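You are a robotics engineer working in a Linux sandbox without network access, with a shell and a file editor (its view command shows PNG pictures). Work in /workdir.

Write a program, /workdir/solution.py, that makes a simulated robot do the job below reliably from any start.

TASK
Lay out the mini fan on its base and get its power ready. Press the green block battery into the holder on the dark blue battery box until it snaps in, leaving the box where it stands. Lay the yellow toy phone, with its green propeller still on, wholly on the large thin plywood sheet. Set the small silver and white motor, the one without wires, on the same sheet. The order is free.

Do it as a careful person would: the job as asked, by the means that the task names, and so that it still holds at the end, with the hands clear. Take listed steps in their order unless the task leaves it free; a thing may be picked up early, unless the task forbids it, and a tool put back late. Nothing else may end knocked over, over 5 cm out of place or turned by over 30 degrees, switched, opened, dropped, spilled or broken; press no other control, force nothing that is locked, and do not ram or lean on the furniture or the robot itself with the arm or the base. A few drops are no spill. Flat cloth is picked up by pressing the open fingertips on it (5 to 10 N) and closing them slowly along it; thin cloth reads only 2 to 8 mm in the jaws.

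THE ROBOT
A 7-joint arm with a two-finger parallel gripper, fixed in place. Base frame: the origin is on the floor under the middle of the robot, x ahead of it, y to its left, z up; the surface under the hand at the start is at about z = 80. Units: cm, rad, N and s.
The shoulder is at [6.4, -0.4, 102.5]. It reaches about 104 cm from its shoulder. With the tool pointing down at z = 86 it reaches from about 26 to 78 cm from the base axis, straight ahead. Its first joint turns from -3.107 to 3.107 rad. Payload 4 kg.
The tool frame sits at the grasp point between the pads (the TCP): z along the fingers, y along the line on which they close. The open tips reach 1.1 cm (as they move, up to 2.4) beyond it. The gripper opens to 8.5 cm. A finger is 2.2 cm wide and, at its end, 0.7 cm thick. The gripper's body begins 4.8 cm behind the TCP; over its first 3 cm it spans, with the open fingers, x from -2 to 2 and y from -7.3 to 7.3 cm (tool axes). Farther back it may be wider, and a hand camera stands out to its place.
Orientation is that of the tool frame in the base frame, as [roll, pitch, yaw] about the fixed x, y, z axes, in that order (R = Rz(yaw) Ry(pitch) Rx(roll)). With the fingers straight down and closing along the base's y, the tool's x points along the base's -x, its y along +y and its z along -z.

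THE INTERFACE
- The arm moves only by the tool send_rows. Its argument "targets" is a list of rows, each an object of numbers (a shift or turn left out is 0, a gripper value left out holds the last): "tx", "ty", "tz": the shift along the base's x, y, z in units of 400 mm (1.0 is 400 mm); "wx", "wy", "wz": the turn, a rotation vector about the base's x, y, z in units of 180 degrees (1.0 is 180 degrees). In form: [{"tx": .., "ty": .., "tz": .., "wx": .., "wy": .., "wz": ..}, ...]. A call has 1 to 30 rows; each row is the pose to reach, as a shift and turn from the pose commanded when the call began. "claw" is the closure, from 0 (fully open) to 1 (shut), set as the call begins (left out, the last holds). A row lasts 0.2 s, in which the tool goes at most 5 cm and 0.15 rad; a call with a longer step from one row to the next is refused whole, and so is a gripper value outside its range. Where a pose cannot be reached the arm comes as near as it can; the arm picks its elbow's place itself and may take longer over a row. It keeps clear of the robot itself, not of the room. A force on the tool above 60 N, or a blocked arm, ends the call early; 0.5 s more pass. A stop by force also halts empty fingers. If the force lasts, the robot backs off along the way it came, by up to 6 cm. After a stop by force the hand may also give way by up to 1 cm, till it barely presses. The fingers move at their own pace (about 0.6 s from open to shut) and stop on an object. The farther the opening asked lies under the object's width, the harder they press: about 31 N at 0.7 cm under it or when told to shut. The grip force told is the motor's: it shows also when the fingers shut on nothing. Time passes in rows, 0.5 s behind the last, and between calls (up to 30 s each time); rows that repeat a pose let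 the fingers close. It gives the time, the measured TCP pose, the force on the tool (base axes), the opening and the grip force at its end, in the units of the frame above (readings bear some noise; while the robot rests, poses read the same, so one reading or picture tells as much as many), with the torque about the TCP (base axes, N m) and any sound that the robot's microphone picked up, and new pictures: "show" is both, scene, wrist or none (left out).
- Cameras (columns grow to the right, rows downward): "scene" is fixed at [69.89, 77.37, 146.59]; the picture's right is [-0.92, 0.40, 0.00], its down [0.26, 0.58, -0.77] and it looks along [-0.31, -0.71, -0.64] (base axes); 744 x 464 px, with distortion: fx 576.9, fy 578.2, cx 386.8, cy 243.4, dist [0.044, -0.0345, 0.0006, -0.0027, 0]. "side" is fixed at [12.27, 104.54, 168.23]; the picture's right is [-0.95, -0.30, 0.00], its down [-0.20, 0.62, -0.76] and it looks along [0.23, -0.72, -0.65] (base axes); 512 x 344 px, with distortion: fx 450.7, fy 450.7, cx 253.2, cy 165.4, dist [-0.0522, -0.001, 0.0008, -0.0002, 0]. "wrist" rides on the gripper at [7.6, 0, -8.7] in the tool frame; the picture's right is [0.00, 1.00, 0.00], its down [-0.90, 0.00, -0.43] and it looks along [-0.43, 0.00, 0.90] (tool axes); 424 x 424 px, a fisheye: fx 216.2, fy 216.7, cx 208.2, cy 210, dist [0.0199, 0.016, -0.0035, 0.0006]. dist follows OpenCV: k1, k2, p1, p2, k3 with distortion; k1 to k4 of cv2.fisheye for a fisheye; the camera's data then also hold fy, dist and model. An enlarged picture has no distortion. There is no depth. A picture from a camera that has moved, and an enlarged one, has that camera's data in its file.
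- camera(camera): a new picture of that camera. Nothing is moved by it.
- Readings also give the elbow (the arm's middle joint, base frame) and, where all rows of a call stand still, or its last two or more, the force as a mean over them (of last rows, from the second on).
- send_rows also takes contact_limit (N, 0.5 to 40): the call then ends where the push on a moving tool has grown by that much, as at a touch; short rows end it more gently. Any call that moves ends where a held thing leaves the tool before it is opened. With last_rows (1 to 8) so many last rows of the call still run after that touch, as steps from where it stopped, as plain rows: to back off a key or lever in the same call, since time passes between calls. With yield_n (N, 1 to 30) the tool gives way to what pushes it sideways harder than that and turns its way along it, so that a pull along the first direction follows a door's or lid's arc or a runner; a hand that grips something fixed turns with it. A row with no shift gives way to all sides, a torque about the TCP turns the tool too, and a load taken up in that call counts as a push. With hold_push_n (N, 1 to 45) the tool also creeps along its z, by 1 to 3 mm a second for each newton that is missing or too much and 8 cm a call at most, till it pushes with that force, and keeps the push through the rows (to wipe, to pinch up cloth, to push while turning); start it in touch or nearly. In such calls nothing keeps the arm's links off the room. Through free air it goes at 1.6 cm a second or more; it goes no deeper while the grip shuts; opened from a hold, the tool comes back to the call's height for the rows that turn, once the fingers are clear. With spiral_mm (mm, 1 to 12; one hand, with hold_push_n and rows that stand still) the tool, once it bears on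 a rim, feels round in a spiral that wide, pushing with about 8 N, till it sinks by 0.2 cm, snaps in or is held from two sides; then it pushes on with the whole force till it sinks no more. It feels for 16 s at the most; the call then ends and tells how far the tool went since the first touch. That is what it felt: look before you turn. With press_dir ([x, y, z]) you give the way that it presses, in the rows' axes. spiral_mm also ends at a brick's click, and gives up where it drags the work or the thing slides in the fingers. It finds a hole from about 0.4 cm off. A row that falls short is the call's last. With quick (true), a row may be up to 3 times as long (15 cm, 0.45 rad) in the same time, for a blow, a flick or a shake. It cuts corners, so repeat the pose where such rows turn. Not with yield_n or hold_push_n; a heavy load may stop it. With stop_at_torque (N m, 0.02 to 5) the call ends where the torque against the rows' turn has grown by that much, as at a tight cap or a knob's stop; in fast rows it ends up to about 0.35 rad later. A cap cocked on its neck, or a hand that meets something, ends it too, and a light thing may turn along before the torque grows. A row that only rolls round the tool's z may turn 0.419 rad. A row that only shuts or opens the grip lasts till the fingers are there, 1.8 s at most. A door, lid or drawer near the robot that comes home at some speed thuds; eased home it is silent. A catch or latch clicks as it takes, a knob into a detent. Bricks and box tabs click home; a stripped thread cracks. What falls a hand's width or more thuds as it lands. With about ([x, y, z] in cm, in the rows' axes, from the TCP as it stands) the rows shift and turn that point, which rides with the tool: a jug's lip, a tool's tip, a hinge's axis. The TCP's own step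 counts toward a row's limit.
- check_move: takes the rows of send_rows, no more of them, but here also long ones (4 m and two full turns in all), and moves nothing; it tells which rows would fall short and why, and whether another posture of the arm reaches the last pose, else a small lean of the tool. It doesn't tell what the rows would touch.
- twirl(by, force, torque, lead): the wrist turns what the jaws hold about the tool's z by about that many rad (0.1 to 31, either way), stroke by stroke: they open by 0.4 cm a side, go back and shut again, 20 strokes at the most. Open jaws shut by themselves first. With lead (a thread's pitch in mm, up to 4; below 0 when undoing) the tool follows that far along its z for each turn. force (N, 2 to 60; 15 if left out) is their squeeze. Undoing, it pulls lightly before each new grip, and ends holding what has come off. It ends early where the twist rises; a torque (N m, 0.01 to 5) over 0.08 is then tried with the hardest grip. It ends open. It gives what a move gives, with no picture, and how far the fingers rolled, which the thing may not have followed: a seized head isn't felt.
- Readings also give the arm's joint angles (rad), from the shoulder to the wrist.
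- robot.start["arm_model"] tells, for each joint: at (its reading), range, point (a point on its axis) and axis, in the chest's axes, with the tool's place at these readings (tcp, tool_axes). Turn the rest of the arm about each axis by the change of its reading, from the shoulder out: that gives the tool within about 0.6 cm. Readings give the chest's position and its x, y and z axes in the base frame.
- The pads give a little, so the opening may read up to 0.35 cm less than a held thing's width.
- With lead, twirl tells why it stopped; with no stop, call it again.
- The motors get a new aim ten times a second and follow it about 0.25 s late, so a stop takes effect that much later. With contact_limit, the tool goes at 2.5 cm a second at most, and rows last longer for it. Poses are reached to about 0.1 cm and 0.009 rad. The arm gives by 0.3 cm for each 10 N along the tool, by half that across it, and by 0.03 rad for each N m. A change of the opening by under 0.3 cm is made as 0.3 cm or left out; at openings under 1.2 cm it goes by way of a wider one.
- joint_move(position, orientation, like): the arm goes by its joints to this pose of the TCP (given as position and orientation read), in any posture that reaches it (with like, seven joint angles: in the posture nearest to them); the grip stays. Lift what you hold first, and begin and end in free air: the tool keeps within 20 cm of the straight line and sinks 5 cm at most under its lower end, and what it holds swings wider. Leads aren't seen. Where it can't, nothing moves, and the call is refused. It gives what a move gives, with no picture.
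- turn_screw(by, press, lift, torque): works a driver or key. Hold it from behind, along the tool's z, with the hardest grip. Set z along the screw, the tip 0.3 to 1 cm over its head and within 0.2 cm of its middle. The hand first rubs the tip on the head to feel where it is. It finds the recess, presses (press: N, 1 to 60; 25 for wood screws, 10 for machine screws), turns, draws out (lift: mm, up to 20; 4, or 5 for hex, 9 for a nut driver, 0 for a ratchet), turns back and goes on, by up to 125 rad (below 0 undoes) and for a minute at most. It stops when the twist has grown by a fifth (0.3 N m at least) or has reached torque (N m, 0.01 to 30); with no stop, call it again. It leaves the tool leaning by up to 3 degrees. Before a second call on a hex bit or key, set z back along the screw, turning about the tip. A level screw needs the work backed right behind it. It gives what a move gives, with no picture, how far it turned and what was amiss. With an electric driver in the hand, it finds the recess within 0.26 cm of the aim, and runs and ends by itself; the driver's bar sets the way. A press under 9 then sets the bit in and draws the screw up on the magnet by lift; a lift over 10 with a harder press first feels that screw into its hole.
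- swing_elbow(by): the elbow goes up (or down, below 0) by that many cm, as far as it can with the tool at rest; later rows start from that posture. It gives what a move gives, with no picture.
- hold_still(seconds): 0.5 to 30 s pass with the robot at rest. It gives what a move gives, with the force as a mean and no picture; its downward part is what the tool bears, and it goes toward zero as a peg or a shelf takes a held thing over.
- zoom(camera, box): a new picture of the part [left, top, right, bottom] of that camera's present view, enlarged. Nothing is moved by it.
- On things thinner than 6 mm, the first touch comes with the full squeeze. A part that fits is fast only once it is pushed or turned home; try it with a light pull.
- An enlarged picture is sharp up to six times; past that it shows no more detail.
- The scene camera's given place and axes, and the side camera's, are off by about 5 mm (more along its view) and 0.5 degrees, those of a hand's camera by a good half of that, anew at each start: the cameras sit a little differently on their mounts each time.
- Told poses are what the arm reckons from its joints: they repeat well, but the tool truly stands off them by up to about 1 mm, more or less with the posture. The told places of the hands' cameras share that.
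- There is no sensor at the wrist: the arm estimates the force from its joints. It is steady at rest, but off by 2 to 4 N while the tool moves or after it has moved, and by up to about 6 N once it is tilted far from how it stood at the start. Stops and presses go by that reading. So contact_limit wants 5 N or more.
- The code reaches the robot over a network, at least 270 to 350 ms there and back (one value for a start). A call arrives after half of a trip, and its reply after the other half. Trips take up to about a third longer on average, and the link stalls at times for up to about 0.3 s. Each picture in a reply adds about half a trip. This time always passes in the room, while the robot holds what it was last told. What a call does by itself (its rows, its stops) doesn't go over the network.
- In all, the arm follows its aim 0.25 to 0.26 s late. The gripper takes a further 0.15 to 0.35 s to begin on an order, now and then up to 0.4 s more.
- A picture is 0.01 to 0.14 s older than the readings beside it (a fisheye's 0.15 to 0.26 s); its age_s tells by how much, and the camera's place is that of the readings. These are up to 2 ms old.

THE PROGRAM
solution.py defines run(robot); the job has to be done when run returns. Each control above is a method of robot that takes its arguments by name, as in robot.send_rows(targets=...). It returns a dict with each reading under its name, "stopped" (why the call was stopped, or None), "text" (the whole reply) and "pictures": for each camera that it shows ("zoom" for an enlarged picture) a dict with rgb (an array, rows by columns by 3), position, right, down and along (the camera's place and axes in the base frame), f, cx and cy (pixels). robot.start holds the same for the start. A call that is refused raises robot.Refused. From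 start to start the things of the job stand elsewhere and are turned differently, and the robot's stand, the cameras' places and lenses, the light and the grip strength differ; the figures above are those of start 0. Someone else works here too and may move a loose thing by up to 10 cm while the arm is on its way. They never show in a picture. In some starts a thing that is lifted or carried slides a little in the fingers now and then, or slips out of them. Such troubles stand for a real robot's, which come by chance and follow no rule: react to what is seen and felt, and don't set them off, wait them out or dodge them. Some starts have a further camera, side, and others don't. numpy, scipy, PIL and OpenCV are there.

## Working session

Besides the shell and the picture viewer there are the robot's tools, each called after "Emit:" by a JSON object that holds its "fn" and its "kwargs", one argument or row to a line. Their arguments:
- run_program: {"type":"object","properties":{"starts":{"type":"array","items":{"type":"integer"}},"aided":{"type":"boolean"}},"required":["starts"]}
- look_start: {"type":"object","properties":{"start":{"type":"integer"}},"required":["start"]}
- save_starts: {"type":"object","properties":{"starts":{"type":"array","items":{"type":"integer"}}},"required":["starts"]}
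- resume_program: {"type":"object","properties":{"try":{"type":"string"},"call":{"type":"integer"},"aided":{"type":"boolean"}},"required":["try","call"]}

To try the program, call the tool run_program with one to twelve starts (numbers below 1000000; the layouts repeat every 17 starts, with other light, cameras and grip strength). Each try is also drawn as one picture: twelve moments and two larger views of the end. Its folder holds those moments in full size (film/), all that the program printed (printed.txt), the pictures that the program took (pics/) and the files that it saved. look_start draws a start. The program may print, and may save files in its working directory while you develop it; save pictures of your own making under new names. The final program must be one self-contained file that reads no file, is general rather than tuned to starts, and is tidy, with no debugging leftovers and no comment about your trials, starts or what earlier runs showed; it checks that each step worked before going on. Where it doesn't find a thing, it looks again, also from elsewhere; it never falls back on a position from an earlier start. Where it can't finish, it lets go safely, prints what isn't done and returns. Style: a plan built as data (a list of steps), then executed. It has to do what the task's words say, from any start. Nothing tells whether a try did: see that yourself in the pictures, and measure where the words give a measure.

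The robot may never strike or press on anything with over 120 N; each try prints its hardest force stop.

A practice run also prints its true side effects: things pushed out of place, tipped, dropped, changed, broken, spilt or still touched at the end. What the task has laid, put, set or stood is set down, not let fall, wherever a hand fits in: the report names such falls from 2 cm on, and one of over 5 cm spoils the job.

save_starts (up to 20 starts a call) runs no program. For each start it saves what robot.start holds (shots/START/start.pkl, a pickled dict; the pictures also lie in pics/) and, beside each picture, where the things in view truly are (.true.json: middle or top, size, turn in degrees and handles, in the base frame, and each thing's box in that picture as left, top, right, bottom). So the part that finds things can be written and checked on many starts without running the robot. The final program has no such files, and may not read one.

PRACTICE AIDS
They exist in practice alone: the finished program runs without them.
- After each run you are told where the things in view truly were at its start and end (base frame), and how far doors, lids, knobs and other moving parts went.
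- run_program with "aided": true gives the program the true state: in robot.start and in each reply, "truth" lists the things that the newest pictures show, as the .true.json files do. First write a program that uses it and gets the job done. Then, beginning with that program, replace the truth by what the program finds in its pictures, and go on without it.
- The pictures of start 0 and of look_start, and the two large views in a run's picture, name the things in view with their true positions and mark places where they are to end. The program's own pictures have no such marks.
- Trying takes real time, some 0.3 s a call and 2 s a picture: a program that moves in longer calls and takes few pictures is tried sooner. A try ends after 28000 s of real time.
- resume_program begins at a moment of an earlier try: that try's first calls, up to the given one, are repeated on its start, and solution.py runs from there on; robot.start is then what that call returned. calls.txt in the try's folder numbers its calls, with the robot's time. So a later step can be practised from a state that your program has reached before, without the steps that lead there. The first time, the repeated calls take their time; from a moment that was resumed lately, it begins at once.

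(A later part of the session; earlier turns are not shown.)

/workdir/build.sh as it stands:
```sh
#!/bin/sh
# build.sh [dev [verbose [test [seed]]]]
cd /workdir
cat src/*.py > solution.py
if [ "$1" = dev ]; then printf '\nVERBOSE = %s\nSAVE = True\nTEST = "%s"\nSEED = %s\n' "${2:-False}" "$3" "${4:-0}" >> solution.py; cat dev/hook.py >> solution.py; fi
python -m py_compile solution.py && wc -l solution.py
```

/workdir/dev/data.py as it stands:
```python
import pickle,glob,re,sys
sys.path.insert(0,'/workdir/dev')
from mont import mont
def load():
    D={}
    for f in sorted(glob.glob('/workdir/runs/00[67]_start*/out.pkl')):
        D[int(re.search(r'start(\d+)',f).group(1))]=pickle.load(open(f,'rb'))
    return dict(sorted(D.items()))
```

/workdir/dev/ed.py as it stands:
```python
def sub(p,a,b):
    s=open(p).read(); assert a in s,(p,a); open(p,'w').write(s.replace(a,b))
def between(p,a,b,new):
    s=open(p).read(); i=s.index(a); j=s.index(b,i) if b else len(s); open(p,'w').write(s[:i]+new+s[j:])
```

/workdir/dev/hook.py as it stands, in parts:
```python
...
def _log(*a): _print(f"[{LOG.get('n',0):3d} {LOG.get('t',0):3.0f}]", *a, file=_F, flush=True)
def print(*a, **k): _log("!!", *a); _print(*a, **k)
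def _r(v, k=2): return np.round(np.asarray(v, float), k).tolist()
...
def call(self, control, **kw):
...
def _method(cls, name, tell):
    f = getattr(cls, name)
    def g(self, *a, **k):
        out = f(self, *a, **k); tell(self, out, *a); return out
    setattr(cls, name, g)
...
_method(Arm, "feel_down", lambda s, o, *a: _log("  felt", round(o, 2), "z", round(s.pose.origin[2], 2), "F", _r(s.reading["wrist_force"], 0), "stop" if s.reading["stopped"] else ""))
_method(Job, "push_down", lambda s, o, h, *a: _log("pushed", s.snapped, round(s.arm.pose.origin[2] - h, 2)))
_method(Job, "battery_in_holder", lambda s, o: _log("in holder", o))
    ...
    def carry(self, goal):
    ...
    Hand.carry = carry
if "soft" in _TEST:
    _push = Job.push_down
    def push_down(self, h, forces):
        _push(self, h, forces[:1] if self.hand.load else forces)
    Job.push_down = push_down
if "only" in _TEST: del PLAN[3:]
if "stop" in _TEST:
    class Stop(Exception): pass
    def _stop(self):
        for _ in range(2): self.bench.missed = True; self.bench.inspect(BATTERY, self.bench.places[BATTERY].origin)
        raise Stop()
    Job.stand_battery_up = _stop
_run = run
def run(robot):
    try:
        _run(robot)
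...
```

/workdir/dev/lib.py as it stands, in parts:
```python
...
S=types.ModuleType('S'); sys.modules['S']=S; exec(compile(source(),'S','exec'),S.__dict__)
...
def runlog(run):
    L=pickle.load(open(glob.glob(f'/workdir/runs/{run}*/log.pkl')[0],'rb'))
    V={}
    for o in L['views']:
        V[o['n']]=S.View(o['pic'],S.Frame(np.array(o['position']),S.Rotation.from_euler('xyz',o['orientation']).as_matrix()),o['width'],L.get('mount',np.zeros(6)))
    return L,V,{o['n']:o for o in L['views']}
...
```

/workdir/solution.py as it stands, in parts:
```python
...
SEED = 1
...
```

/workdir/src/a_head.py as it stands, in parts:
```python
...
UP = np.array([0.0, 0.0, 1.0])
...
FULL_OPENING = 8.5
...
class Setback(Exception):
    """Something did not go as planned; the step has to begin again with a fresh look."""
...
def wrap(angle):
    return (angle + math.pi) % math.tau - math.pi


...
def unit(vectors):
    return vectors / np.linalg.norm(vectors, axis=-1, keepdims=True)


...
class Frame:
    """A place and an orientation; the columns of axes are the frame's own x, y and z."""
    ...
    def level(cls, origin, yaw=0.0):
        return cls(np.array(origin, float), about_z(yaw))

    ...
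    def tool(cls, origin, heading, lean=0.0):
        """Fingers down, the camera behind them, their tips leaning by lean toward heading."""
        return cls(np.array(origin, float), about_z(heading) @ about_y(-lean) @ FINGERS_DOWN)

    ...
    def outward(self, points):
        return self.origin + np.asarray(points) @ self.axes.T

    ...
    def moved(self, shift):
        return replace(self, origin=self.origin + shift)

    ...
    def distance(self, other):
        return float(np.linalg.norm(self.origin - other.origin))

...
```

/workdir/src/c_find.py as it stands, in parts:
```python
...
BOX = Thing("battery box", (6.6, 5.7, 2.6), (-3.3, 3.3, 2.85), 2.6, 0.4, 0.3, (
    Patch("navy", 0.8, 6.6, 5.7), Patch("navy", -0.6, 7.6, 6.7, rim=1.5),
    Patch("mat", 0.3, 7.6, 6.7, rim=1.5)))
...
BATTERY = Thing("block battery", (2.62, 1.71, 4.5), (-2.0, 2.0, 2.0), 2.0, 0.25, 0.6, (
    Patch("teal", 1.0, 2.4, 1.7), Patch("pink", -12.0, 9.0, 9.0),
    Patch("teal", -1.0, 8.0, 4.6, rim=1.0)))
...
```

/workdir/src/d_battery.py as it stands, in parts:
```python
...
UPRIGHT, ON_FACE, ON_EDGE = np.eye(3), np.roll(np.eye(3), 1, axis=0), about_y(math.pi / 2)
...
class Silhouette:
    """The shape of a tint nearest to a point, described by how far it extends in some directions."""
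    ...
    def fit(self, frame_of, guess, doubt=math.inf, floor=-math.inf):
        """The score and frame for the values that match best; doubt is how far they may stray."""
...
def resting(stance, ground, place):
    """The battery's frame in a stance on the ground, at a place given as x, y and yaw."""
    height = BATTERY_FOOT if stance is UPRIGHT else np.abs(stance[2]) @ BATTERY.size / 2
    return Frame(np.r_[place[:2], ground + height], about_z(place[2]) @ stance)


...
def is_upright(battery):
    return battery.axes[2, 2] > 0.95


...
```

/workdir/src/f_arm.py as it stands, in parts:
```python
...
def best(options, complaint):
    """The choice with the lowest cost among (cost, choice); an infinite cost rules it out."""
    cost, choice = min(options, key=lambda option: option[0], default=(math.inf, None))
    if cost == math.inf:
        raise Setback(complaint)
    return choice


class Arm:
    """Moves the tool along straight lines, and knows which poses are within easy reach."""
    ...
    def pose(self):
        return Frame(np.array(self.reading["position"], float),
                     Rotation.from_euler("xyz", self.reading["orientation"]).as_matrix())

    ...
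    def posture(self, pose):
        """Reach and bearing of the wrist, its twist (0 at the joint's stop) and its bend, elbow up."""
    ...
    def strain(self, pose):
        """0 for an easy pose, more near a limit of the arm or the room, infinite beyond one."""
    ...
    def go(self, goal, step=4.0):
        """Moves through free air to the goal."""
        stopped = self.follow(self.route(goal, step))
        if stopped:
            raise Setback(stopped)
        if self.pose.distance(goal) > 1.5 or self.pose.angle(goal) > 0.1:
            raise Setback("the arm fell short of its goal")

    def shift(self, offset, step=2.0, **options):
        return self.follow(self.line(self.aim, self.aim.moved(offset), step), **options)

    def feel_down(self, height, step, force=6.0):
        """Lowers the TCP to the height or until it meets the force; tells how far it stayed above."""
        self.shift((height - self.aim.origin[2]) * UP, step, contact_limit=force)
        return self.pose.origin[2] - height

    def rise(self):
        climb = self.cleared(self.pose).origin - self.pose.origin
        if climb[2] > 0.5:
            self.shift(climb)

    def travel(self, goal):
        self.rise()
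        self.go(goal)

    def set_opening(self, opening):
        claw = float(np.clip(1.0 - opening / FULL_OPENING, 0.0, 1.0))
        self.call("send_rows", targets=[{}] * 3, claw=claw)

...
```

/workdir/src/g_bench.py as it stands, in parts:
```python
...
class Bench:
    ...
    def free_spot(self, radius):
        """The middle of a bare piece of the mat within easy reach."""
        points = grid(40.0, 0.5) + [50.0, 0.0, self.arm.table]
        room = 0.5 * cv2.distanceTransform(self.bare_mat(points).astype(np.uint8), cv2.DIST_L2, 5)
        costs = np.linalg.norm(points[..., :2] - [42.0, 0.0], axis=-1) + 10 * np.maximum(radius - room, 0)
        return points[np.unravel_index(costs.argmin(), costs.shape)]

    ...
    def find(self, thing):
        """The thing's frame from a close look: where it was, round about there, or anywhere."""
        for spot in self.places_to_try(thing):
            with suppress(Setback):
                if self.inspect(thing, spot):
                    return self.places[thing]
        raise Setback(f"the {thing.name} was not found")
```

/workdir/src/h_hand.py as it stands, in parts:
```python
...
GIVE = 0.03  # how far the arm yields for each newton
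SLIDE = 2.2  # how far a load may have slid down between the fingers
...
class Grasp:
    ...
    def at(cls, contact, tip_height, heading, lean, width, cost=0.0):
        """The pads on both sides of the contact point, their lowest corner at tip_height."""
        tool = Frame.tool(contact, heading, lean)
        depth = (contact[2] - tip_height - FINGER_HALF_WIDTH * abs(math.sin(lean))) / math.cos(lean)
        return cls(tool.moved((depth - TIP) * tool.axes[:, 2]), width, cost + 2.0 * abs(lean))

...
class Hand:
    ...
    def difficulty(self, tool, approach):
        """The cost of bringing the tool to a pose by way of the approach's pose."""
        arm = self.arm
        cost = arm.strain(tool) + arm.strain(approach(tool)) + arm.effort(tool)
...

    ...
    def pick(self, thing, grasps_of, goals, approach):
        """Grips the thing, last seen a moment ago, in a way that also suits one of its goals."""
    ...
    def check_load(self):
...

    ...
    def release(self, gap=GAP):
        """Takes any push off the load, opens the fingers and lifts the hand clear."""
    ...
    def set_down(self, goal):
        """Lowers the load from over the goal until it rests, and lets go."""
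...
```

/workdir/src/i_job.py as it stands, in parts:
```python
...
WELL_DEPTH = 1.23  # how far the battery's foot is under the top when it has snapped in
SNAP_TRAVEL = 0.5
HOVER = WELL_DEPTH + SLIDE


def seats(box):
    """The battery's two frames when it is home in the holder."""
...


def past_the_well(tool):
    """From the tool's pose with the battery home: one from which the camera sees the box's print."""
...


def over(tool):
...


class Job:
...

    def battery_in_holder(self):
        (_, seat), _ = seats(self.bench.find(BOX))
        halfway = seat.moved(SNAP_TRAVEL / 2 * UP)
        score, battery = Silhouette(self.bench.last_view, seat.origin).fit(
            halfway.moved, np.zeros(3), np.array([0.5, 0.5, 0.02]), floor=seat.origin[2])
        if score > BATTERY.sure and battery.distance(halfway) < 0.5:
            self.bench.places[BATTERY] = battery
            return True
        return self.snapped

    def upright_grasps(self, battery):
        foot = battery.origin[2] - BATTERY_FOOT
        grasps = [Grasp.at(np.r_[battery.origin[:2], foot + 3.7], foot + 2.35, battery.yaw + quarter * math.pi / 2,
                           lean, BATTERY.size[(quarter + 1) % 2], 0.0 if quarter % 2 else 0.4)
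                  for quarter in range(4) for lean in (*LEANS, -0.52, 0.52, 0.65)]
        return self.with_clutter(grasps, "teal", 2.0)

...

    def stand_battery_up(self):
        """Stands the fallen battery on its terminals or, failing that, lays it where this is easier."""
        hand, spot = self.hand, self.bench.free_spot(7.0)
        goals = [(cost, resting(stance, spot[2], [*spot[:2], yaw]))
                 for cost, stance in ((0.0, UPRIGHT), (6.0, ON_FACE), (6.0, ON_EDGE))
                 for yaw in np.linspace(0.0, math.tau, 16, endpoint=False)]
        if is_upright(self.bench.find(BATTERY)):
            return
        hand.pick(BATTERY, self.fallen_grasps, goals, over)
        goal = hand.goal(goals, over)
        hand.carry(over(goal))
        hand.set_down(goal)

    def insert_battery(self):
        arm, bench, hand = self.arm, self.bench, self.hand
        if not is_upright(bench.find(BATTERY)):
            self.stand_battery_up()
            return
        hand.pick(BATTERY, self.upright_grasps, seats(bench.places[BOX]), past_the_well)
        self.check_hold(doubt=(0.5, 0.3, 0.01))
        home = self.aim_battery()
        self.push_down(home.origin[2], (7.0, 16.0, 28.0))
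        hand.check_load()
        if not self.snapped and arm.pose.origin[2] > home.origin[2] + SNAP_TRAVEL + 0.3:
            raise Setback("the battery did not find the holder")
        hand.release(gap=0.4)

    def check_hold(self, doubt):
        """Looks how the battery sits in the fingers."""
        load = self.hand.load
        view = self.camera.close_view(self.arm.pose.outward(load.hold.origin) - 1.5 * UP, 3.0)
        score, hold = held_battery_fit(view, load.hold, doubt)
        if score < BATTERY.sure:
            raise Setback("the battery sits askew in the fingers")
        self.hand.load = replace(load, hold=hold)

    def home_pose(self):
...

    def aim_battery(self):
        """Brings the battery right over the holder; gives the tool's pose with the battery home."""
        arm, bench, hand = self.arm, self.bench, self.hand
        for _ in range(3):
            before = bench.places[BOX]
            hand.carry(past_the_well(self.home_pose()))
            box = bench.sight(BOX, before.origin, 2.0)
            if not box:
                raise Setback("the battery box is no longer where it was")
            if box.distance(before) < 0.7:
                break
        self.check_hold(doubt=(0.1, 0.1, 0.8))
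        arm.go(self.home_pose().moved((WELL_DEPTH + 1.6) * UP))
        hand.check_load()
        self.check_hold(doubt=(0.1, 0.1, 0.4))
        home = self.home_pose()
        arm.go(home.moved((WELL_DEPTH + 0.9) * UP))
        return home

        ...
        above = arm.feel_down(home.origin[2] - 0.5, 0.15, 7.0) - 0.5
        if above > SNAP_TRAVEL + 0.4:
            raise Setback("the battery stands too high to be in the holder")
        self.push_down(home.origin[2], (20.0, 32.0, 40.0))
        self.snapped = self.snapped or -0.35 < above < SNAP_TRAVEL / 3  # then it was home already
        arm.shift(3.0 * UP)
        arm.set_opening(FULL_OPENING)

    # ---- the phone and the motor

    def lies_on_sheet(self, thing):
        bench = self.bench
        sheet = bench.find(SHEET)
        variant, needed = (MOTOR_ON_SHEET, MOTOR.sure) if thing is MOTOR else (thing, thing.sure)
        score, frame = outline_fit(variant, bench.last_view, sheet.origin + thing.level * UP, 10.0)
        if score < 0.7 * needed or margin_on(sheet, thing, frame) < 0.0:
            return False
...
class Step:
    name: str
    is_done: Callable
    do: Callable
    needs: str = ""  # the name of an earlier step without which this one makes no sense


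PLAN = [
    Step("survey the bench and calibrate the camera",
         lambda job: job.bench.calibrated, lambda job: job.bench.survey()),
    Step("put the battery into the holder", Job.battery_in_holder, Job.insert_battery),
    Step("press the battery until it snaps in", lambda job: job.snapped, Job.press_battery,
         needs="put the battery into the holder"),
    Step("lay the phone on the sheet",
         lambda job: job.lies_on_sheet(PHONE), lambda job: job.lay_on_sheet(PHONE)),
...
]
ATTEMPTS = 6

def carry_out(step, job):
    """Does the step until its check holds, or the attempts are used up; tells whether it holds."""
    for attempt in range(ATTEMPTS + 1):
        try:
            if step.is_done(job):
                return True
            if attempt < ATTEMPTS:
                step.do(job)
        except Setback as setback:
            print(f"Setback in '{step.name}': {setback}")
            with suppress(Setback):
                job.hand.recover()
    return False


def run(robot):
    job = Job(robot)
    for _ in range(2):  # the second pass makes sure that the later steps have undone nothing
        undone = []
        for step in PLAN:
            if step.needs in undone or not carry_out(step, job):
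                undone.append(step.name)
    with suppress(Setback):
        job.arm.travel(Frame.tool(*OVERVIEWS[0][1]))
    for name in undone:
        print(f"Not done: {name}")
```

```bash
cd /workdir && f(){ awk -F'[][ ]+' -v a=$2 -v b=$3 '$2>=a && $2<=b' runs/$1/log.txt | grep -v 'fit battery box' | sed 's/stopped in row/row/; s/; the comm.*//; s/Setback in .put the battery into the holder.//' | cut -c1-110; }; echo == 10; f 014_start10 76 125;  echo == 28; f 014_start28 33 215; echo == 25;  f 014_start25 33 75 | grep -v fit; echo == 31;  f 014_start31 33 75 | grep -v fit
```

```text
== 10
[ 76 159]   felt 0.79 z 84.36 F [-0.0, 3.0, 0.0] stop
[ 83 173] fit battery 0.94 [41.5, -0.5, 82.6] upright err [-0.0, -0.0] yaw 0.8 tilt 0
[ 85 178] fit battery 0.95 [41.5, -0.5, 82.6] upright err [0.01, 0.0] yaw -0.0 tilt 0
[ 87 180] fit battery 0.96 [41.5, -0.5, 82.6] upright err [0.03, 0.01] yaw -0.7 tilt 0
[ 90 187]   felt -0.0 z 84.96 F [-1.0, 5.0, 1.0] 
[ 91 189] PICKED block battery [42.42, -0.21, 84.97] head -2.77 lean 0.65 w 1.73 F 32.6
[ 92 189] held 0.99 [-0.06, -0.02, 0.04] err [-0.02, -0.06] yaw 0.2 tilt 0 dz 0.04
[ 92 189] goal [83.74, -9.37, 86.34] head 0.08 lean 0.65
[ 97 199] held 0.99 [0.02, 0.06, 0.01] err [-0.01, -0.06] yaw 0.6 tilt 0 dz -0.01
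[ 97 199] goal [83.71, -9.27, 86.36] head 0.08 lean 0.65
[ 99 202] held 0.97 [0.04, -0.03, 0.0] err [-0.09, -0.03] yaw 0.5 tilt 0 dz -0.06
[ 99 202] goal [83.74, -9.24, 86.38] head 0.08 lean 0.65
[101 207]   felt 1.32 z 87.19 F [-1.0, 2.0, 2.0] stop
[102 210]   felt 1.57 z 87.17 F [-3.0, 3.0, 16.0] 
[103 213]   felt 1.86 z 87.1 F [-8.0, 3.0, 33.0] 
[103 213] pushed False 0.72
[110 223]   seat fit 0.94 [1.2, -0.16, 0.01]
[112 226] fit battery 0.6 [85.7, -9.1, 84.6] LYING err [0.33, 0.09] yaw 7.4 tilt 0
[112 226] fit battery 0.88 [84.9, -9.2, 85.2] upright err [-0.48, -0.03] yaw 0.5 tilt 0
[114 230] fit battery 0.79 [85.1, -9.1, 85.1] LYING err [-0.35, 0.07] yaw 5.1 tilt 0
[114 230] fit battery 0.85 [85.2, -9.2, 84.9] LYING err [-0.17, -0.0] yaw 0.3 tilt 0
[116 232] fit battery 0.28 [86.3, -9.1, 84.2] LYING err [0.89, 0.09] yaw -89.5 tilt 0
[116 232] fit battery 0.84 [85.3, -9.2, 84.9] LYING err [-0.12, -0.01] yaw 0.3 tilt 0
[119 240]   felt 0.01 z 87.26 F [0.0, -0.0, 0.0] 
[120 242] PICKED block battery [84.32, -9.31, 87.25] head 0.09 lean 0.65 w 1.67 F 32.5
[121 242] held 0.97 [0.02, 0.02, -0.02] err [-0.15, -0.0] yaw 0.2 tilt 0 dz 0.03
[121 242] !! : no place for the block battery is within reach
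[124 250]   felt 0.91 z 87.26 F [-1.0, 0.0, 2.0] stop
== 28
[ 34  59] DROP at 0.87
[ 35  61] !! : the block battery slipped out of the fingers
[ 39  66]   seat fit 0.51 [-7.02, 0.43, 0.01]
[ 41  68] fit battery 0.81 [62.4, 3.4, 81.6] LYING err [0.59, 0.51] yaw 23.2 tilt 90
[ 41  68] fit battery 0.69 [63.4, 2.0, 85.5] LYING err [1.6, -0.88] yaw 85.5 tilt 90
[ 43  71] fit battery 0.85 [61.6, 3.1, 81.4] LYING err [-0.24, 0.2] yaw -87.1 tilt 90
[ 48  82]   felt -0.04 z 82.87 F [1.0, -1.0, 2.0] 
[ 49  84] PICKED block battery [59.44, 2.24, 82.86] head 0.38 lean 0.6 w 1.72 F 34.5
[ 49  84] goal [42.0, 1.49, 84.92] head 1.57 lean -0.97
[ 51  88]    rows 20 [52.33, 1.88, 87.95] F [2.0, 1.0, -0.0] w 0.0  row 9: the held thing left the tool
[ 51  88] !! : row 9: the held thing left the tool
[ 57  98] fit battery 0.93 [54.1, 2.4, 81.4] LYING err [-0.16, -0.01] yaw -0.0 tilt 90
[ 59 100] fit battery 0.93 [54.1, 2.4, 81.4] LYING err [-0.2, -0.04] yaw -0.3 tilt 90
[ 64 111]   felt -0.02 z 82.89 F [1.0, 0.0, 2.0] 
[ 65 113] PICKED block battery [52.38, 0.97, 82.9] head 0.68 lean 0.6 w 1.68 F 35.3
[ 65 113] goal [41.99, 1.53, 84.85] head 1.57 lean -0.97
[ 66 114]    rows 2 [52.41, 0.96, 87.93] F [1.0, 0.0, -0.0] w 0.0  row 2: the held thing left the tool
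[ 66 114] !! : row 2: the held thing left the tool
[ 72 124] fit battery 0.95 [54.1, 2.3, 81.4] LYING err [-0.13, -0.02] yaw 0.1 tilt 90
[ 74 126] fit battery 0.94 [54.1, 2.3, 81.4] LYING err [-0.13, -0.04] yaw -0.2 tilt 90
[ 79 137]   felt 0.01 z 82.92 F [-0.0, -1.0, 1.0] 
[ 80 139] PICKED block battery [52.37, 0.81, 82.91] head 0.68 lean 0.6 w 1.68 F 35.0
[ 80 139] goal [42.0, 1.54, 84.87] head 1.57 lean -0.97
[ 84 150]   felt 0.85 z 84.82 F [-0.0, 1.0, 2.0] stop
[ 91 162] fit battery 0.96 [42.1, 0.1, 82.6] upright err [-0.05, 0.06] yaw 0.1 tilt 0
[ 93 165] fit battery 0.98 [42.0, 0.1, 82.6] upright err [-0.06, 0.07] yaw 0.4 tilt 0
[ 95 167] fit battery 0.97 [42.0, 0.1, 82.6] upright err [-0.1, 0.06] yaw 0.3 tilt 0
[ 98 173]   felt -0.02 z 84.79 F [0.0, 0.0, 3.0] 
[ 99 175] PICKED block battery [42.04, 0.06, 84.82] head -3.13 lean 0.0 w 2.6 F 34.5
[100 175] held 0.99 [0.02, -0.01, 0.0] err [-0.08, 0.07] yaw 0.5 tilt 0 dz 0.06
[100 175] goal [69.78, 1.25, 86.19] head 1.74 lean -0.0
[104 180] held 0.99 [0.03, 0.06, 0.28] err [-0.09, 0.17] yaw 0.3 tilt 0 dz -0.13
[104 180] goal [69.85, 1.18, 86.47] head 1.74 lean -0.0
[106 183] held 0.99 [-0.07, -0.04, -0.19] err [-0.05, 0.12] yaw 0.4 tilt 0 dz -0.03
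[106 183] goal [69.82, 1.11, 86.27] head 1.74 lean -0.0
[108 188]   felt 1.35 z 87.11 F [0.0, -0.0, 2.0] stop
[109 191]   felt 1.62 z 87.11 F [0.0, -0.0, 2.0] stop
[110 195]   felt 1.98 z 87.11 F [-0.0, 1.0, 4.0] stop
[110 195] pushed False 0.84
[110 195] !! : the battery did not find the holder
[112 199]    rows 12 [41.96, 0.04, 89.02] F [1.0, 1.0, 1.0] w 0.0  row 12: the held thing left the tool
[118 209] fit battery 0.93 [40.8, 0.4, 80.9] LYING err [-0.24, 0.1] yaw -85.0 tilt 90
[120 212] fit battery 0.94 [40.8, 0.4, 80.9] LYING err [-0.24, 0.1] yaw -85.0 tilt 90
[122 213] fit battery 0.91 [40.8, 0.4, 80.9] LYING err [-0.23, 0.13] yaw -85.0 tilt 90
[124 215] fit battery 0.93 [40.8, 0.4, 80.9] LYING err [-0.22, 0.11] yaw -85.0 tilt 90
[127 222]   felt -0.03 z 82.68 F [2.0, 0.0, 2.0] 
[128 224] PICKED block battery [40.35, 0.41, 82.71] head 3.05 lean -0.0 w 2.6 F 34.8
[128 224] goal [41.57, 0.0, 82.71] head -3.14 lean -0.0
[132 231]   felt 0.89 z 82.7 F [1.0, -1.0, 2.0] stop
[141 246] fit battery 0.92 [41.9, 0.1, 80.9] LYING err [-0.17, 0.06] yaw -90.0 tilt 90
[143 248] fit battery 0.93 [41.9, 0.1, 80.9] LYING err [-0.16, 0.05] yaw -90.0 tilt 90
[145 250] fit battery 0.94 [41.9, 0.1, 80.9] LYING err [-0.15, 0.08] yaw -90.0 tilt 90
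[147 252] fit battery 0.95 [42.0, 0.1, 80.9] LYING err [-0.14, 0.08] yaw -90.0 tilt 90
[150 258]   felt 0.01 z 82.72 F [1.0, 1.0, 2.0] 
[151 260] PICKED block battery [41.44, 0.07, 82.73] head 3.14 lean 0.0 w 2.6 F 35.1
[151 260] goal [41.48, 0.0, 82.73] head 3.14 lean 0.0
[152 262] !! : the block battery slipped out of the fingers
[153 262]    rows 3 [41.47, 0.03, 85.76] F [0.0, 0.0, -0.0] w 0.0  row 1: the held thing left the tool
[159 271] fit battery 0.94 [41.7, -0.1, 80.9] LYING err [-0.12, 0.13] yaw -83.0 tilt 90
[161 273] fit battery 0.95 [41.6, -0.1, 80.9] LYING err [-0.16, 0.12] yaw -83.0 tilt 90
[163 275] fit battery 0.93 [41.7, -0.1, 80.9] LYING err [-0.15, 0.11] yaw -83.0 tilt 90
[165 277] fit battery 0.93 [41.6, -0.1, 80.9] LYING err [-0.17, 0.13] yaw -83.0 tilt 90
[168 284]   felt -0.01 z 82.7 F [2.0, 0.0, 2.0] 
[169 285] PICKED block battery [41.17, 0.02, 82.73] head 3.02 lean -0.0 w 2.6 F 34.5
[169 285] goal [41.53, 0.01, 82.73] head 3.14 lean -0.0
[173 292]   felt 0.9 z 82.73 F [1.0, -1.0, 2.0] stop
[180 304] fit battery 0.9 [42.1, 0.1, 80.9] LYING err [-0.19, 0.05] yaw -90.0 tilt 90
[182 305] fit battery 0.92 [42.1, 0.1, 80.9] LYING err [-0.22, 0.07] yaw -90.0 tilt 90
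[184 307] fit battery 0.9 [42.1, 0.0, 80.9] LYING err [-0.2, 0.02] yaw -90.0 tilt 90
[186 309] fit battery 0.91 [42.1, 0.0, 80.9] LYING err [-0.22, 0.04] yaw -90.0 tilt 90
[189 316]   felt -0.02 z 82.69 F [1.0, -1.0, 2.0] 
[190 317] PICKED block battery [41.57, 0.03, 82.72] head 3.14 lean -0.0 w 2.6 F 34.3
[190 317] goal [41.49, 0.01, 82.72] head 3.14 lean -0.0
[193 323]   felt 0.88 z 82.7 F [0.0, 0.0, 1.0] stop
[200 334] fit battery 0.93 [42.0, 0.0, 80.9] LYING err [-0.22, 0.12] yaw -90.0 tilt 90
[202 336] fit battery 0.91 [42.0, 0.0, 80.9] LYING err [-0.24, 0.12] yaw -90.0 tilt 90
[204 338] fit battery 0.91 [42.0, 0.0, 80.9] LYING err [-0.2, 0.12] yaw -90.0 tilt 90
[206 340] fit battery 0.91 [42.0, -0.0, 80.9] LYING err [-0.24, 0.08] yaw -90.0 tilt 90
[209 347]   felt 0.03 z 82.74 F [1.0, 0.0, 2.0] 
[210 349] PICKED block battery [41.45, 0.0, 82.73] head -3.14 lean -0.0 w 2.6 F 34.1
[210 349] goal [41.49, -0.0, 82.73] head -3.14 lean -0.0
[213 355]   felt 0.9 z 82.73 F [-0.0, 0.0, 3.0] stop
== 25
[ 34  59] DROP at 0.96
[ 35  61] !! : the block battery slipped out of the fingers
[ 48  84]   felt 0.01 z 82.69 F [1.0, -1.0, -1.0] 
[ 49  85] PICKED block battery [49.44, -5.48, 82.71] head -1.82 lean -0.8 w 2.6 F 34.9
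[ 49  85] goal [41.5, 1.89, 84.97] head -1.57 lean 0.77
[ 51  89]    rows 13 [46.5, -2.78, 87.95] F [0.0, -2.0, 0.0] w 0.0  row 5: the held thing left the tool
[ 51  89] !! : row 5: the held thing left the tool
[ 64 109]   felt 0.02 z 82.7 F [0.0, -1.0, -0.0] 
[ 65 111] PICKED block battery [47.61, -5.06, 82.71] head -1.77 lean -0.8 w 2.6 F 35.4
[ 65 111] goal [41.5, 1.89, 84.93] head -1.57 lean 0.77
[ 69 121]   felt 1.03 z 85.06 F [-0.0, -1.0, 2.0] stop
== 31
[ 34  74] DROP at 0.43
[ 35  75] !! : the block battery slipped out of the fingers
[ 49 102]   felt 0.02 z 82.92 F [-2.0, 0.0, 0.0] 
[ 50 104] PICKED block battery [49.63, 4.9, 82.94] head -0.67 lean 0.6 w 2.58 F 44.0
[ 50 104] goal [40.5, -6.53, 84.51] head -1.57 lean -0.97
[ 54 115]   felt 0.82 z 84.43 F [1.0, -2.0, 3.0] stop
[ 68 140]   felt 0.01 z 84.81 F [0.0, -1.0, 1.0] 
[ 69 142] PICKED block battery [40.6, -4.46, 84.83] head -1.58 lean -0.0 w 2.58 F 43.2
[ 70 142] held 0.98 [-0.03, -0.01, -0.0] err [-0.01, 0.05] yaw -0.4 tilt 1 dz 0.05
[ 70 142] goal [66.14, -1.06, 86.2] head -1.52 lean -0.0
[ 72 146]    rows 11 [53.93, -4.53, 89.56] F [-1.0, -1.0, 0.0] w 0.0  row 6: the held thing left the tool
[ 72 146] !! : row 6: the held thing left the tool
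```

```bash
cd /workdir && grep 'battery box\|calib' runs/014_start28/log.txt | sed -n '1,8p' | cut -c1-120; grep 'battery box\|calib' runs/014_start10/log.txt | sed -n '1,7p' | cut -c1-120; cd dev; cat > t30.py <<'EOF'
from lib import *
ims=[]
for run in sorted(glob.glob('/workdir/runs/01[034]*')):
    L,V,O=runlog(run.split('/')[-1]); lines=open(run+'/log.txt').read().splitlines()
    for i,l in enumerate(lines):
        if 'pushed' in l:
            n=int(l[1:4]); hs=[k for k in V if k<n and n-k<8 and any(f[0]=='held_battery_fit' for f in O[k].get('fits',[]))]
            if not hs: continue
            k=hs[-1]; T=O[k]['truth']; bx=T['battery box']; B=S.Frame.level(bx['centre'],np.radians(bx['yaw']))
            f=O[k]['fits'][0]; est=V[k].tool@S.Frame(f[3],f[4])
            kb=[j for j in V if j<k and any(f[1]=='battery box' for f in O[j].get('fits',[]))][-1]; fb=O[kb]['fits'][0]
            eb=(S.Frame(fb[3],fb[4]).outward(S.WELL)-B.outward(S.WELL))@B.axes; eh=(est.origin-T['green']['centre'])@B.axes
            print(run[-12:],n,l[10:],'| box err',eb[:2],'held err',eh[:2],'=> off',(eb-eh)[:2],'heading rel',round(np.degrees(S.wrap(V[k].tool.yaw-B.yaw))),'lean',round(V[k].tool.lean,2))
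EOF
python t30.py; ls ../runs/014_start28/film | head -20; sed -n '105,112p' ../runs/014_start28/calls.txt | cut -c1-200
```

```text
[ 19  33] calib [-0.151, -0.002, -1.328, 0.001, -0.001, -0.004] 80.06 back 102.0
[ 21  37] fit battery box 0.65 [70.0, 0.1, 82.7] 0.17 err [-0.05, 0.01] yaw -0.4 tilt 0
[ 39  66] fit battery box 0.66 [70.0, 0.2, 82.7] 0.17 err [-0.03, 0.06] yaw -0.5 tilt 0
[ 55  94] fit battery box 0.66 [70.0, 0.1, 82.7] 0.17 err [-0.02, 0.02] yaw -0.4 tilt 0
[ 70 121] fit battery box 0.65 [70.0, 0.1, 82.7] 0.17 err [-0.05, 0.04] yaw -0.5 tilt 0
[ 89 158] fit battery box 0.65 [70.0, 0.1, 82.7] 0.17 err [-0.03, 0.04] yaw -0.5 tilt 0
[103 180] fit battery box 0.61 [70.0, 0.0, 82.7] 0.17 err [-0.01, -0.07] yaw -0.4 tilt 0
[116 205] fit battery box 0.63 [70.0, 0.1, 82.7] 0.17 err [-0.02, 0.01] yaw -0.5 tilt 0
[ 19  44] calib [-0.082, 0.039, 0.35, -0.001, 0.002, -0.001] 80.04 back 103.0
[ 21  51] fit battery box 0.66 [84.6, -8.0, 82.6] -3.06 err [-0.07, -0.02] yaw 0.5 tilt 0
[ 40  87] fit battery box 0.67 [84.7, -8.0, 82.6] -3.06 err [-0.05, 0.04] yaw 0.5 tilt 0
[ 61 124] fit battery box 0.67 [84.6, -8.1, 82.6] -3.06 err [-0.08, -0.06] yaw 0.5 tilt 0
[ 81 169] fit battery box 0.7 [84.6, -8.2, 82.6] -3.06 err [-0.05, -0.16] yaw 0.5 tilt 0
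[ 96 199] fit battery box 0.62 [84.6, -8.0, 82.6] -3.06 err [-0.1, -0.01] yaw 0.4 tilt 0
[110 223] fit battery box 0.64 [84.9, -7.9, 82.6] -3.09 err [-0.09, -0.12] yaw 0.1 tilt 0
s/010_start0 40 pushed True -0.11 | box err [ 0.03 -0.01] held err [ 0.08 -0.04] => off [-0.05  0.03] heading rel -90 lean 0.01
s/010_start6 40 pushed True -0.06 | box err [0.02 0.03] held err [0.   0.05] => off [ 0.02 -0.02] heading rel 90 lean -0.0
s/010_start8 40 pushed True 0.24 | box err [0.09 0.01] held err [0.05 0.04] => off [ 0.04 -0.03] heading rel -90 lean 0.0
/013_start10 92 pushed False 0.67 | box err [0.1  0.04] held err [ 0.07 -0.04] => off [0.02 0.08] heading rel -180 lean 0.65
/013_start10 116 pushed False 1.38 | box err [0.14 0.11] held err [ 0.54 -0.05] => off [-0.41  0.16] heading rel 180 lean 0.65
/013_start10 146 pushed False 0.9 | box err [0.2 0.1] held err [ 0.44 -0.02] => off [-0.24  0.12] heading rel 180 lean 0.65
s/013_start4 85 pushed False 0.46 | box err [0.03 0.03] held err [-0.08  0.08] => off [ 0.11 -0.05] heading rel 89 lean -0.0
s/013_start9 79 pushed False 0.45 | box err [-0.03 -0.04] held err [ 0.08 -0.03] => off [-0.11 -0.  ] heading rel 90 lean 0.0
/014_start10 103 pushed False 0.72 | box err [0.09 0.  ] held err [0.09 0.02] => off [ 0.   -0.02] heading rel -180 lean 0.65
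/014_start16 101 pushed True 0.1 | box err [ 0.05 -0.07] held err [0.07 0.04] => off [-0.02 -0.11] heading rel -90 lean 0.0
/014_start23 80 pushed True 0.06 | box err [ 0.16 -0.05] held err [0.16 0.07] => off [-0.01 -0.13] heading rel -90 lean 0.0
/014_start25 94 pushed True -0.02 | box err [ 0.06 -0.04] held err [ 0.01 -0.03] => off [ 0.05 -0.01] heading rel -90 lean 0.0
/014_start28 110 pushed False 0.84 | box err [-0.01 -0.07] held err [-0.03  0.12] => off [ 0.02 -0.19] heading rel 89 lean -0.0
/014_start31 102 pushed True 0.36 | box err [-0.   -0.01] held err [0.04 0.  ] => off [-0.04 -0.02] heading rel 90 lean 0.0
00_0s.png
01_28s.png
02_52s.png
03_71s.png
04_94s.png
05_118s.png
06_149s.png
07_188s.png
08_237s.png
09_280s.png
10_347s.png
11_425s.png
105 183.0 s send_rows
106 183.3 s zoom
107 184.6 s send_rows
108 188.0 s send_rows
109 190.8 s send_rows
110 194.7 s send_rows
111 195.9 s send_rows
112 199.1 s send_rows
```

```bash
cd /workdir && python - <<'EOF'
import sys; sys.path.insert(0,'dev')
from ed import *
p='src/f_arm.py'
sub(p,'''    def rise(self):''','''    def feel_for_hole(self, force):
        """Feels round on a rim in a small spiral, and pushes down with the force once it sinks."""
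        self.call("send_rows", targets=[{}] * 10, hold_push_n=force, spiral_mm=5.0, press_dir=[0.0, 0.0, -1.0])
        self.aim = self.pose

    def rise(self):''')
p='src/i_job.py'
sub(p,'SNAP_TRAVEL = 0.5\nHOVER = WELL_DEPTH + SLIDE\n','''ON_CATCH, ON_RIM = 0.5, 0.95  # how much higher it stands before the snap, and if it has missed
HOVER = WELL_DEPTH + SLIDE
''')
between(p,'    def battery_in_holder','    def upright_grasps','''    def work_on_battery(self):
        """Does what the battery needs next, according to where it is found."""
        if self.battery_in_holder():
            self.press_battery()
        elif is_upright(self.bench.find(BATTERY)):
            self.insert_battery()
        else:
            self.stand_battery_up()

    def battery_in_holder(self):
        (_, seat), _ = seats(self.bench.find(BOX))
        shape = Silhouette(self.bench.last_view, seat.origin)
        for height in (ON_CATCH / 2, ON_RIM):
            expected = seat.moved(height * UP)
            score, battery = shape.fit(expected.moved, np.zeros(3), np.array([0.5, 0.5, 0.02]), seat.origin[2])
            if score > BATTERY.sure and battery.distance(expected) < 0.4:
                self.bench.places[BATTERY] = battery
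                return True
        return False

''')
between(p,'    def stand_battery_up','    def check_hold','''    def stand_battery_up(self):
        """Stands the fallen battery on its terminals or, failing that, lays it where this is easier."""
        hand, spot, battery = self.hand, self.bench.free_spot(7.0), self.bench.find(BATTERY)
        if is_upright(battery):
            return
        reluctance = 6.0 if np.linalg.norm(battery.origin - spot) > 4.0 else 30.0
        goals = [(0.0, resting(UPRIGHT, spot[2], [*spot[:2], yaw])) for yaw in np.arange(16) * math.pi / 8]
        goals += [(reluctance, resting(stance, spot[2], [*spot[:2], math.pi + turn]))
                  for stance in (ON_FACE, ON_EDGE) for turn in (-0.8, 0.0, 0.8)]
        hand.pick(BATTERY, self.fallen_grasps, goals, over)
        goal = hand.goal(goals, over)
        hand.carry(over(goal))
        hand.set_down(goal)

    def insert_battery(self):
        arm, bench, hand = self.arm, self.bench, self.hand
        hand.pick(BATTERY, self.upright_grasps, seats(bench.places[BOX]), past_the_well)
        self.check_hold(doubt=(0.5, 0.3, 0.01))
        home = self.aim_battery().origin[2]
        arm.sounds = ""
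        above = arm.touch(home)
        hand.check_load()
        if above > ON_CATCH + 0.1:
            arm.feel_for_hole(12.0)
        self.push_until_snap(home, (16.0, 28.0))
        hand.check_load()
        if not self.snapped and arm.pose.origin[2] - home > (ON_CATCH + ON_RIM) / 2:
            raise Setback("the battery did not find the holder")
        hand.release(gap=0.4)

''')
between(p,'        self.check_hold(doubt=(0.1, 0.1, 0.8))','    # ---- the phone','''        arm.go(self.home_pose().moved(HOVER * UP))
        hand.check_load()
        self.check_hold(doubt=(0.01, 0.05, 1.0))
        home = self.home_pose()
        arm.go(home.moved((WELL_DEPTH + 0.9) * UP))
        return home

    def push_until_snap(self, home_height, forces):
        """Pushes down with each of the forces in turn, until the snap is heard."""
        for force in forces:
            if "snap" not in self.arm.sounds:
                self.arm.feel_down(home_height - 0.3 - GIVE * force, 0.15, force)
        self.snapped = "snap" in self.arm.sounds

    def press_battery(self):
        """Presses on the top of the battery in the holder with the shut fingertips."""
        arm = self.arm
        (_, seat), _ = seats(self.bench.places[BOX])
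        top = seat.origin + BATTERY.size[2] / 2 * UP
        poses = [Grasp.at(top, top[2], seat.yaw + quarter * math.pi / 2, lean, 0.0).tool
                 for quarter in range(4) for lean in (0.0, 0.17, 0.35, 0.52, 0.65)]
        home = best(((self.hand.difficulty(pose, over) + 2.0 * pose.lean, pose) for pose in poses),
                    "the battery's top is out of reach")
        arm.travel(over(home))
        arm.set_opening(0.0)
        arm.go(home.moved(1.8 * UP))
        arm.sounds = ""
        above = arm.touch(home.origin[2])
        self.push_until_snap(home.origin[2], (20.0, 32.0, 40.0))
        self.snapped = self.snapped or -0.35 < above < ON_CATCH / 3  # then it was home already
        arm.shift(3.0 * UP)
        arm.set_opening(FULL_OPENING)
        if not self.snapped and above > (ON_CATCH + ON_RIM) / 2 and is_upright(self.bench.find(BATTERY)):
            self.insert_battery()

''')
between(p,'    needs: str','\n\nPLAN','')
between(p,'    Step("put the battery','    Step("lay the phone','''    Step("press the battery into the holder until it snaps in",
         lambda job: job.snapped, lambda job: job.work_on_battery()),
''')
sub(p,'ATTEMPTS = 6','ATTEMPTS = 12')
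between(p,'        undone = []','    with suppress(Setback):\n        job.arm.travel','''        undone = [step for step in PLAN if not carry_out(step, job)]
''')
sub(p,'''    for name in undone:
        print(f"Not done: {name}")''','''    for step in undone:
        print(f"Not done: {step.name}")''')
p='src/f_arm.py'
sub(p,'''    def feel_for_hole''','''    def touch(self, height):
        """Feels for something that is expected at the height of the TCP; tells how much higher it is."""
        return self.feel_down(height - 0.5, 0.15, 7.0) - 0.5

    def feel_for_hole''')
p='dev/hook.py'
sub(p,'"push_down", lambda','"push_until_snap", lambda')
between(p,'if "soft" in','if "stop" in','''if "soft" in _TEST:
    _push = Job.push_until_snap
    def push_until_snap(self, h, forces):
        _push(self, h, () if self.hand.load else forces)
    Job.push_until_snap = push_until_snap
if "off" in _TEST:
    _aim = Job.aim_battery
    def aim_battery(self):
        h = _aim(self); rng = np.random.default_rng(int(1000 * abs(self.bench.places[BOX].origin[0])) + SEED)
        d = unit(np.r_[rng.normal(size=2), 0]) * rng.uniform(0.2, 0.45); _log("OFFSET", _r(d @ self.bench.places[BOX].axes)); self.arm.shift(d)
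        return h
    Job.aim_battery = aim_battery
_method(Arm, "feel_for_hole", lambda s, o, *a: _log("SPIRAL", _r(s.pose.origin), s.reading["text"][:330].replace(chr(10), " ")))
if "only" in _TEST: del PLAN[2:]
''')
EOF
cat > dev/t31.py <<'EOF'
from lib import *
class R: start=pickle.load(open('/workdir/shots/10/start.pkl','rb'))
a=S.Arm(R); a.bench_back=103
for bx in (84.7,85.7,87):
  box=S.Frame.level([bx,-8,82.6],np.radians(-176)); seat=S.seats(box)[0][1]
  foot=seat.origin[2]-S.BATTERY_FOOT
  for lean in (.35,.52,.65,.8,.9):
    t=S.Grasp.at(np.r_[seat.origin[:2],foot+3.7],foot+2.35,.07,lean,1.7).tool; out=[]
    for p in (t,S.past_the_well(t)):
        reach,_,tw,bend=a.posture(p); x,_,z=p.outward(S.HAND).T
        out+=[a.upper_arm+a.forearm-reach,np.maximum(103-17-x,102.5-z).min(),z.min()-80,a.strain(p)]
    print(bx,lean,np.array(out))
EOF
cd dev && python t31.py; cd ..; ./build.sh dev False "off only" 1
```

```text
84.7 0.35 [ 3.85  2.32 10.17  0.93 -0.2  -1.17 13.6    inf]
84.7 0.52 [ 9.07  2.94  8.72  0.29  5.08 -0.49 12.15   inf]
84.7 0.65 [12.83  3.79  7.1   0.    8.92  0.3  10.53  0.96]
84.7 0.8 [16.75  5.93  5.16  0.   12.97  2.44  8.59  0.03]
84.7 0.9 [19.    6.36  3.84  0.08 15.36  2.93  7.27  0.  ]
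85.7 0.35 [ 2.88  1.32 10.17  1.44 -1.16 -2.17 13.6    inf]
85.7 0.52 [ 8.1   2.94  8.72  0.33  4.11 -0.49 12.15   inf]
85.7 0.65 [11.86  3.12  7.1   0.01  7.95 -0.31 10.53   inf]
85.7 0.8 [15.77  4.93  5.16  0.   12.    1.44  8.59  0.27]
85.7 0.9 [18.02  6.3   3.84  0.08 14.38  2.81  7.27  0.  ]
87 0.35 [ 1.62  0.41 10.17  2.31 -2.42 -3.02 13.6    inf]
87 0.52 [ 6.83  2.93  8.72  0.38  2.85 -0.56 12.15   inf]
87 0.65 [10.59  3.12  7.1   0.04  6.69 -0.31 10.53   inf]
87 0.8 [14.5   3.64  5.16  0.   10.73  0.21  8.59  0.86]
87 0.9 [16.75  5.    3.84  0.08 13.11  1.51  7.27  0.25]
1422 solution.py
```

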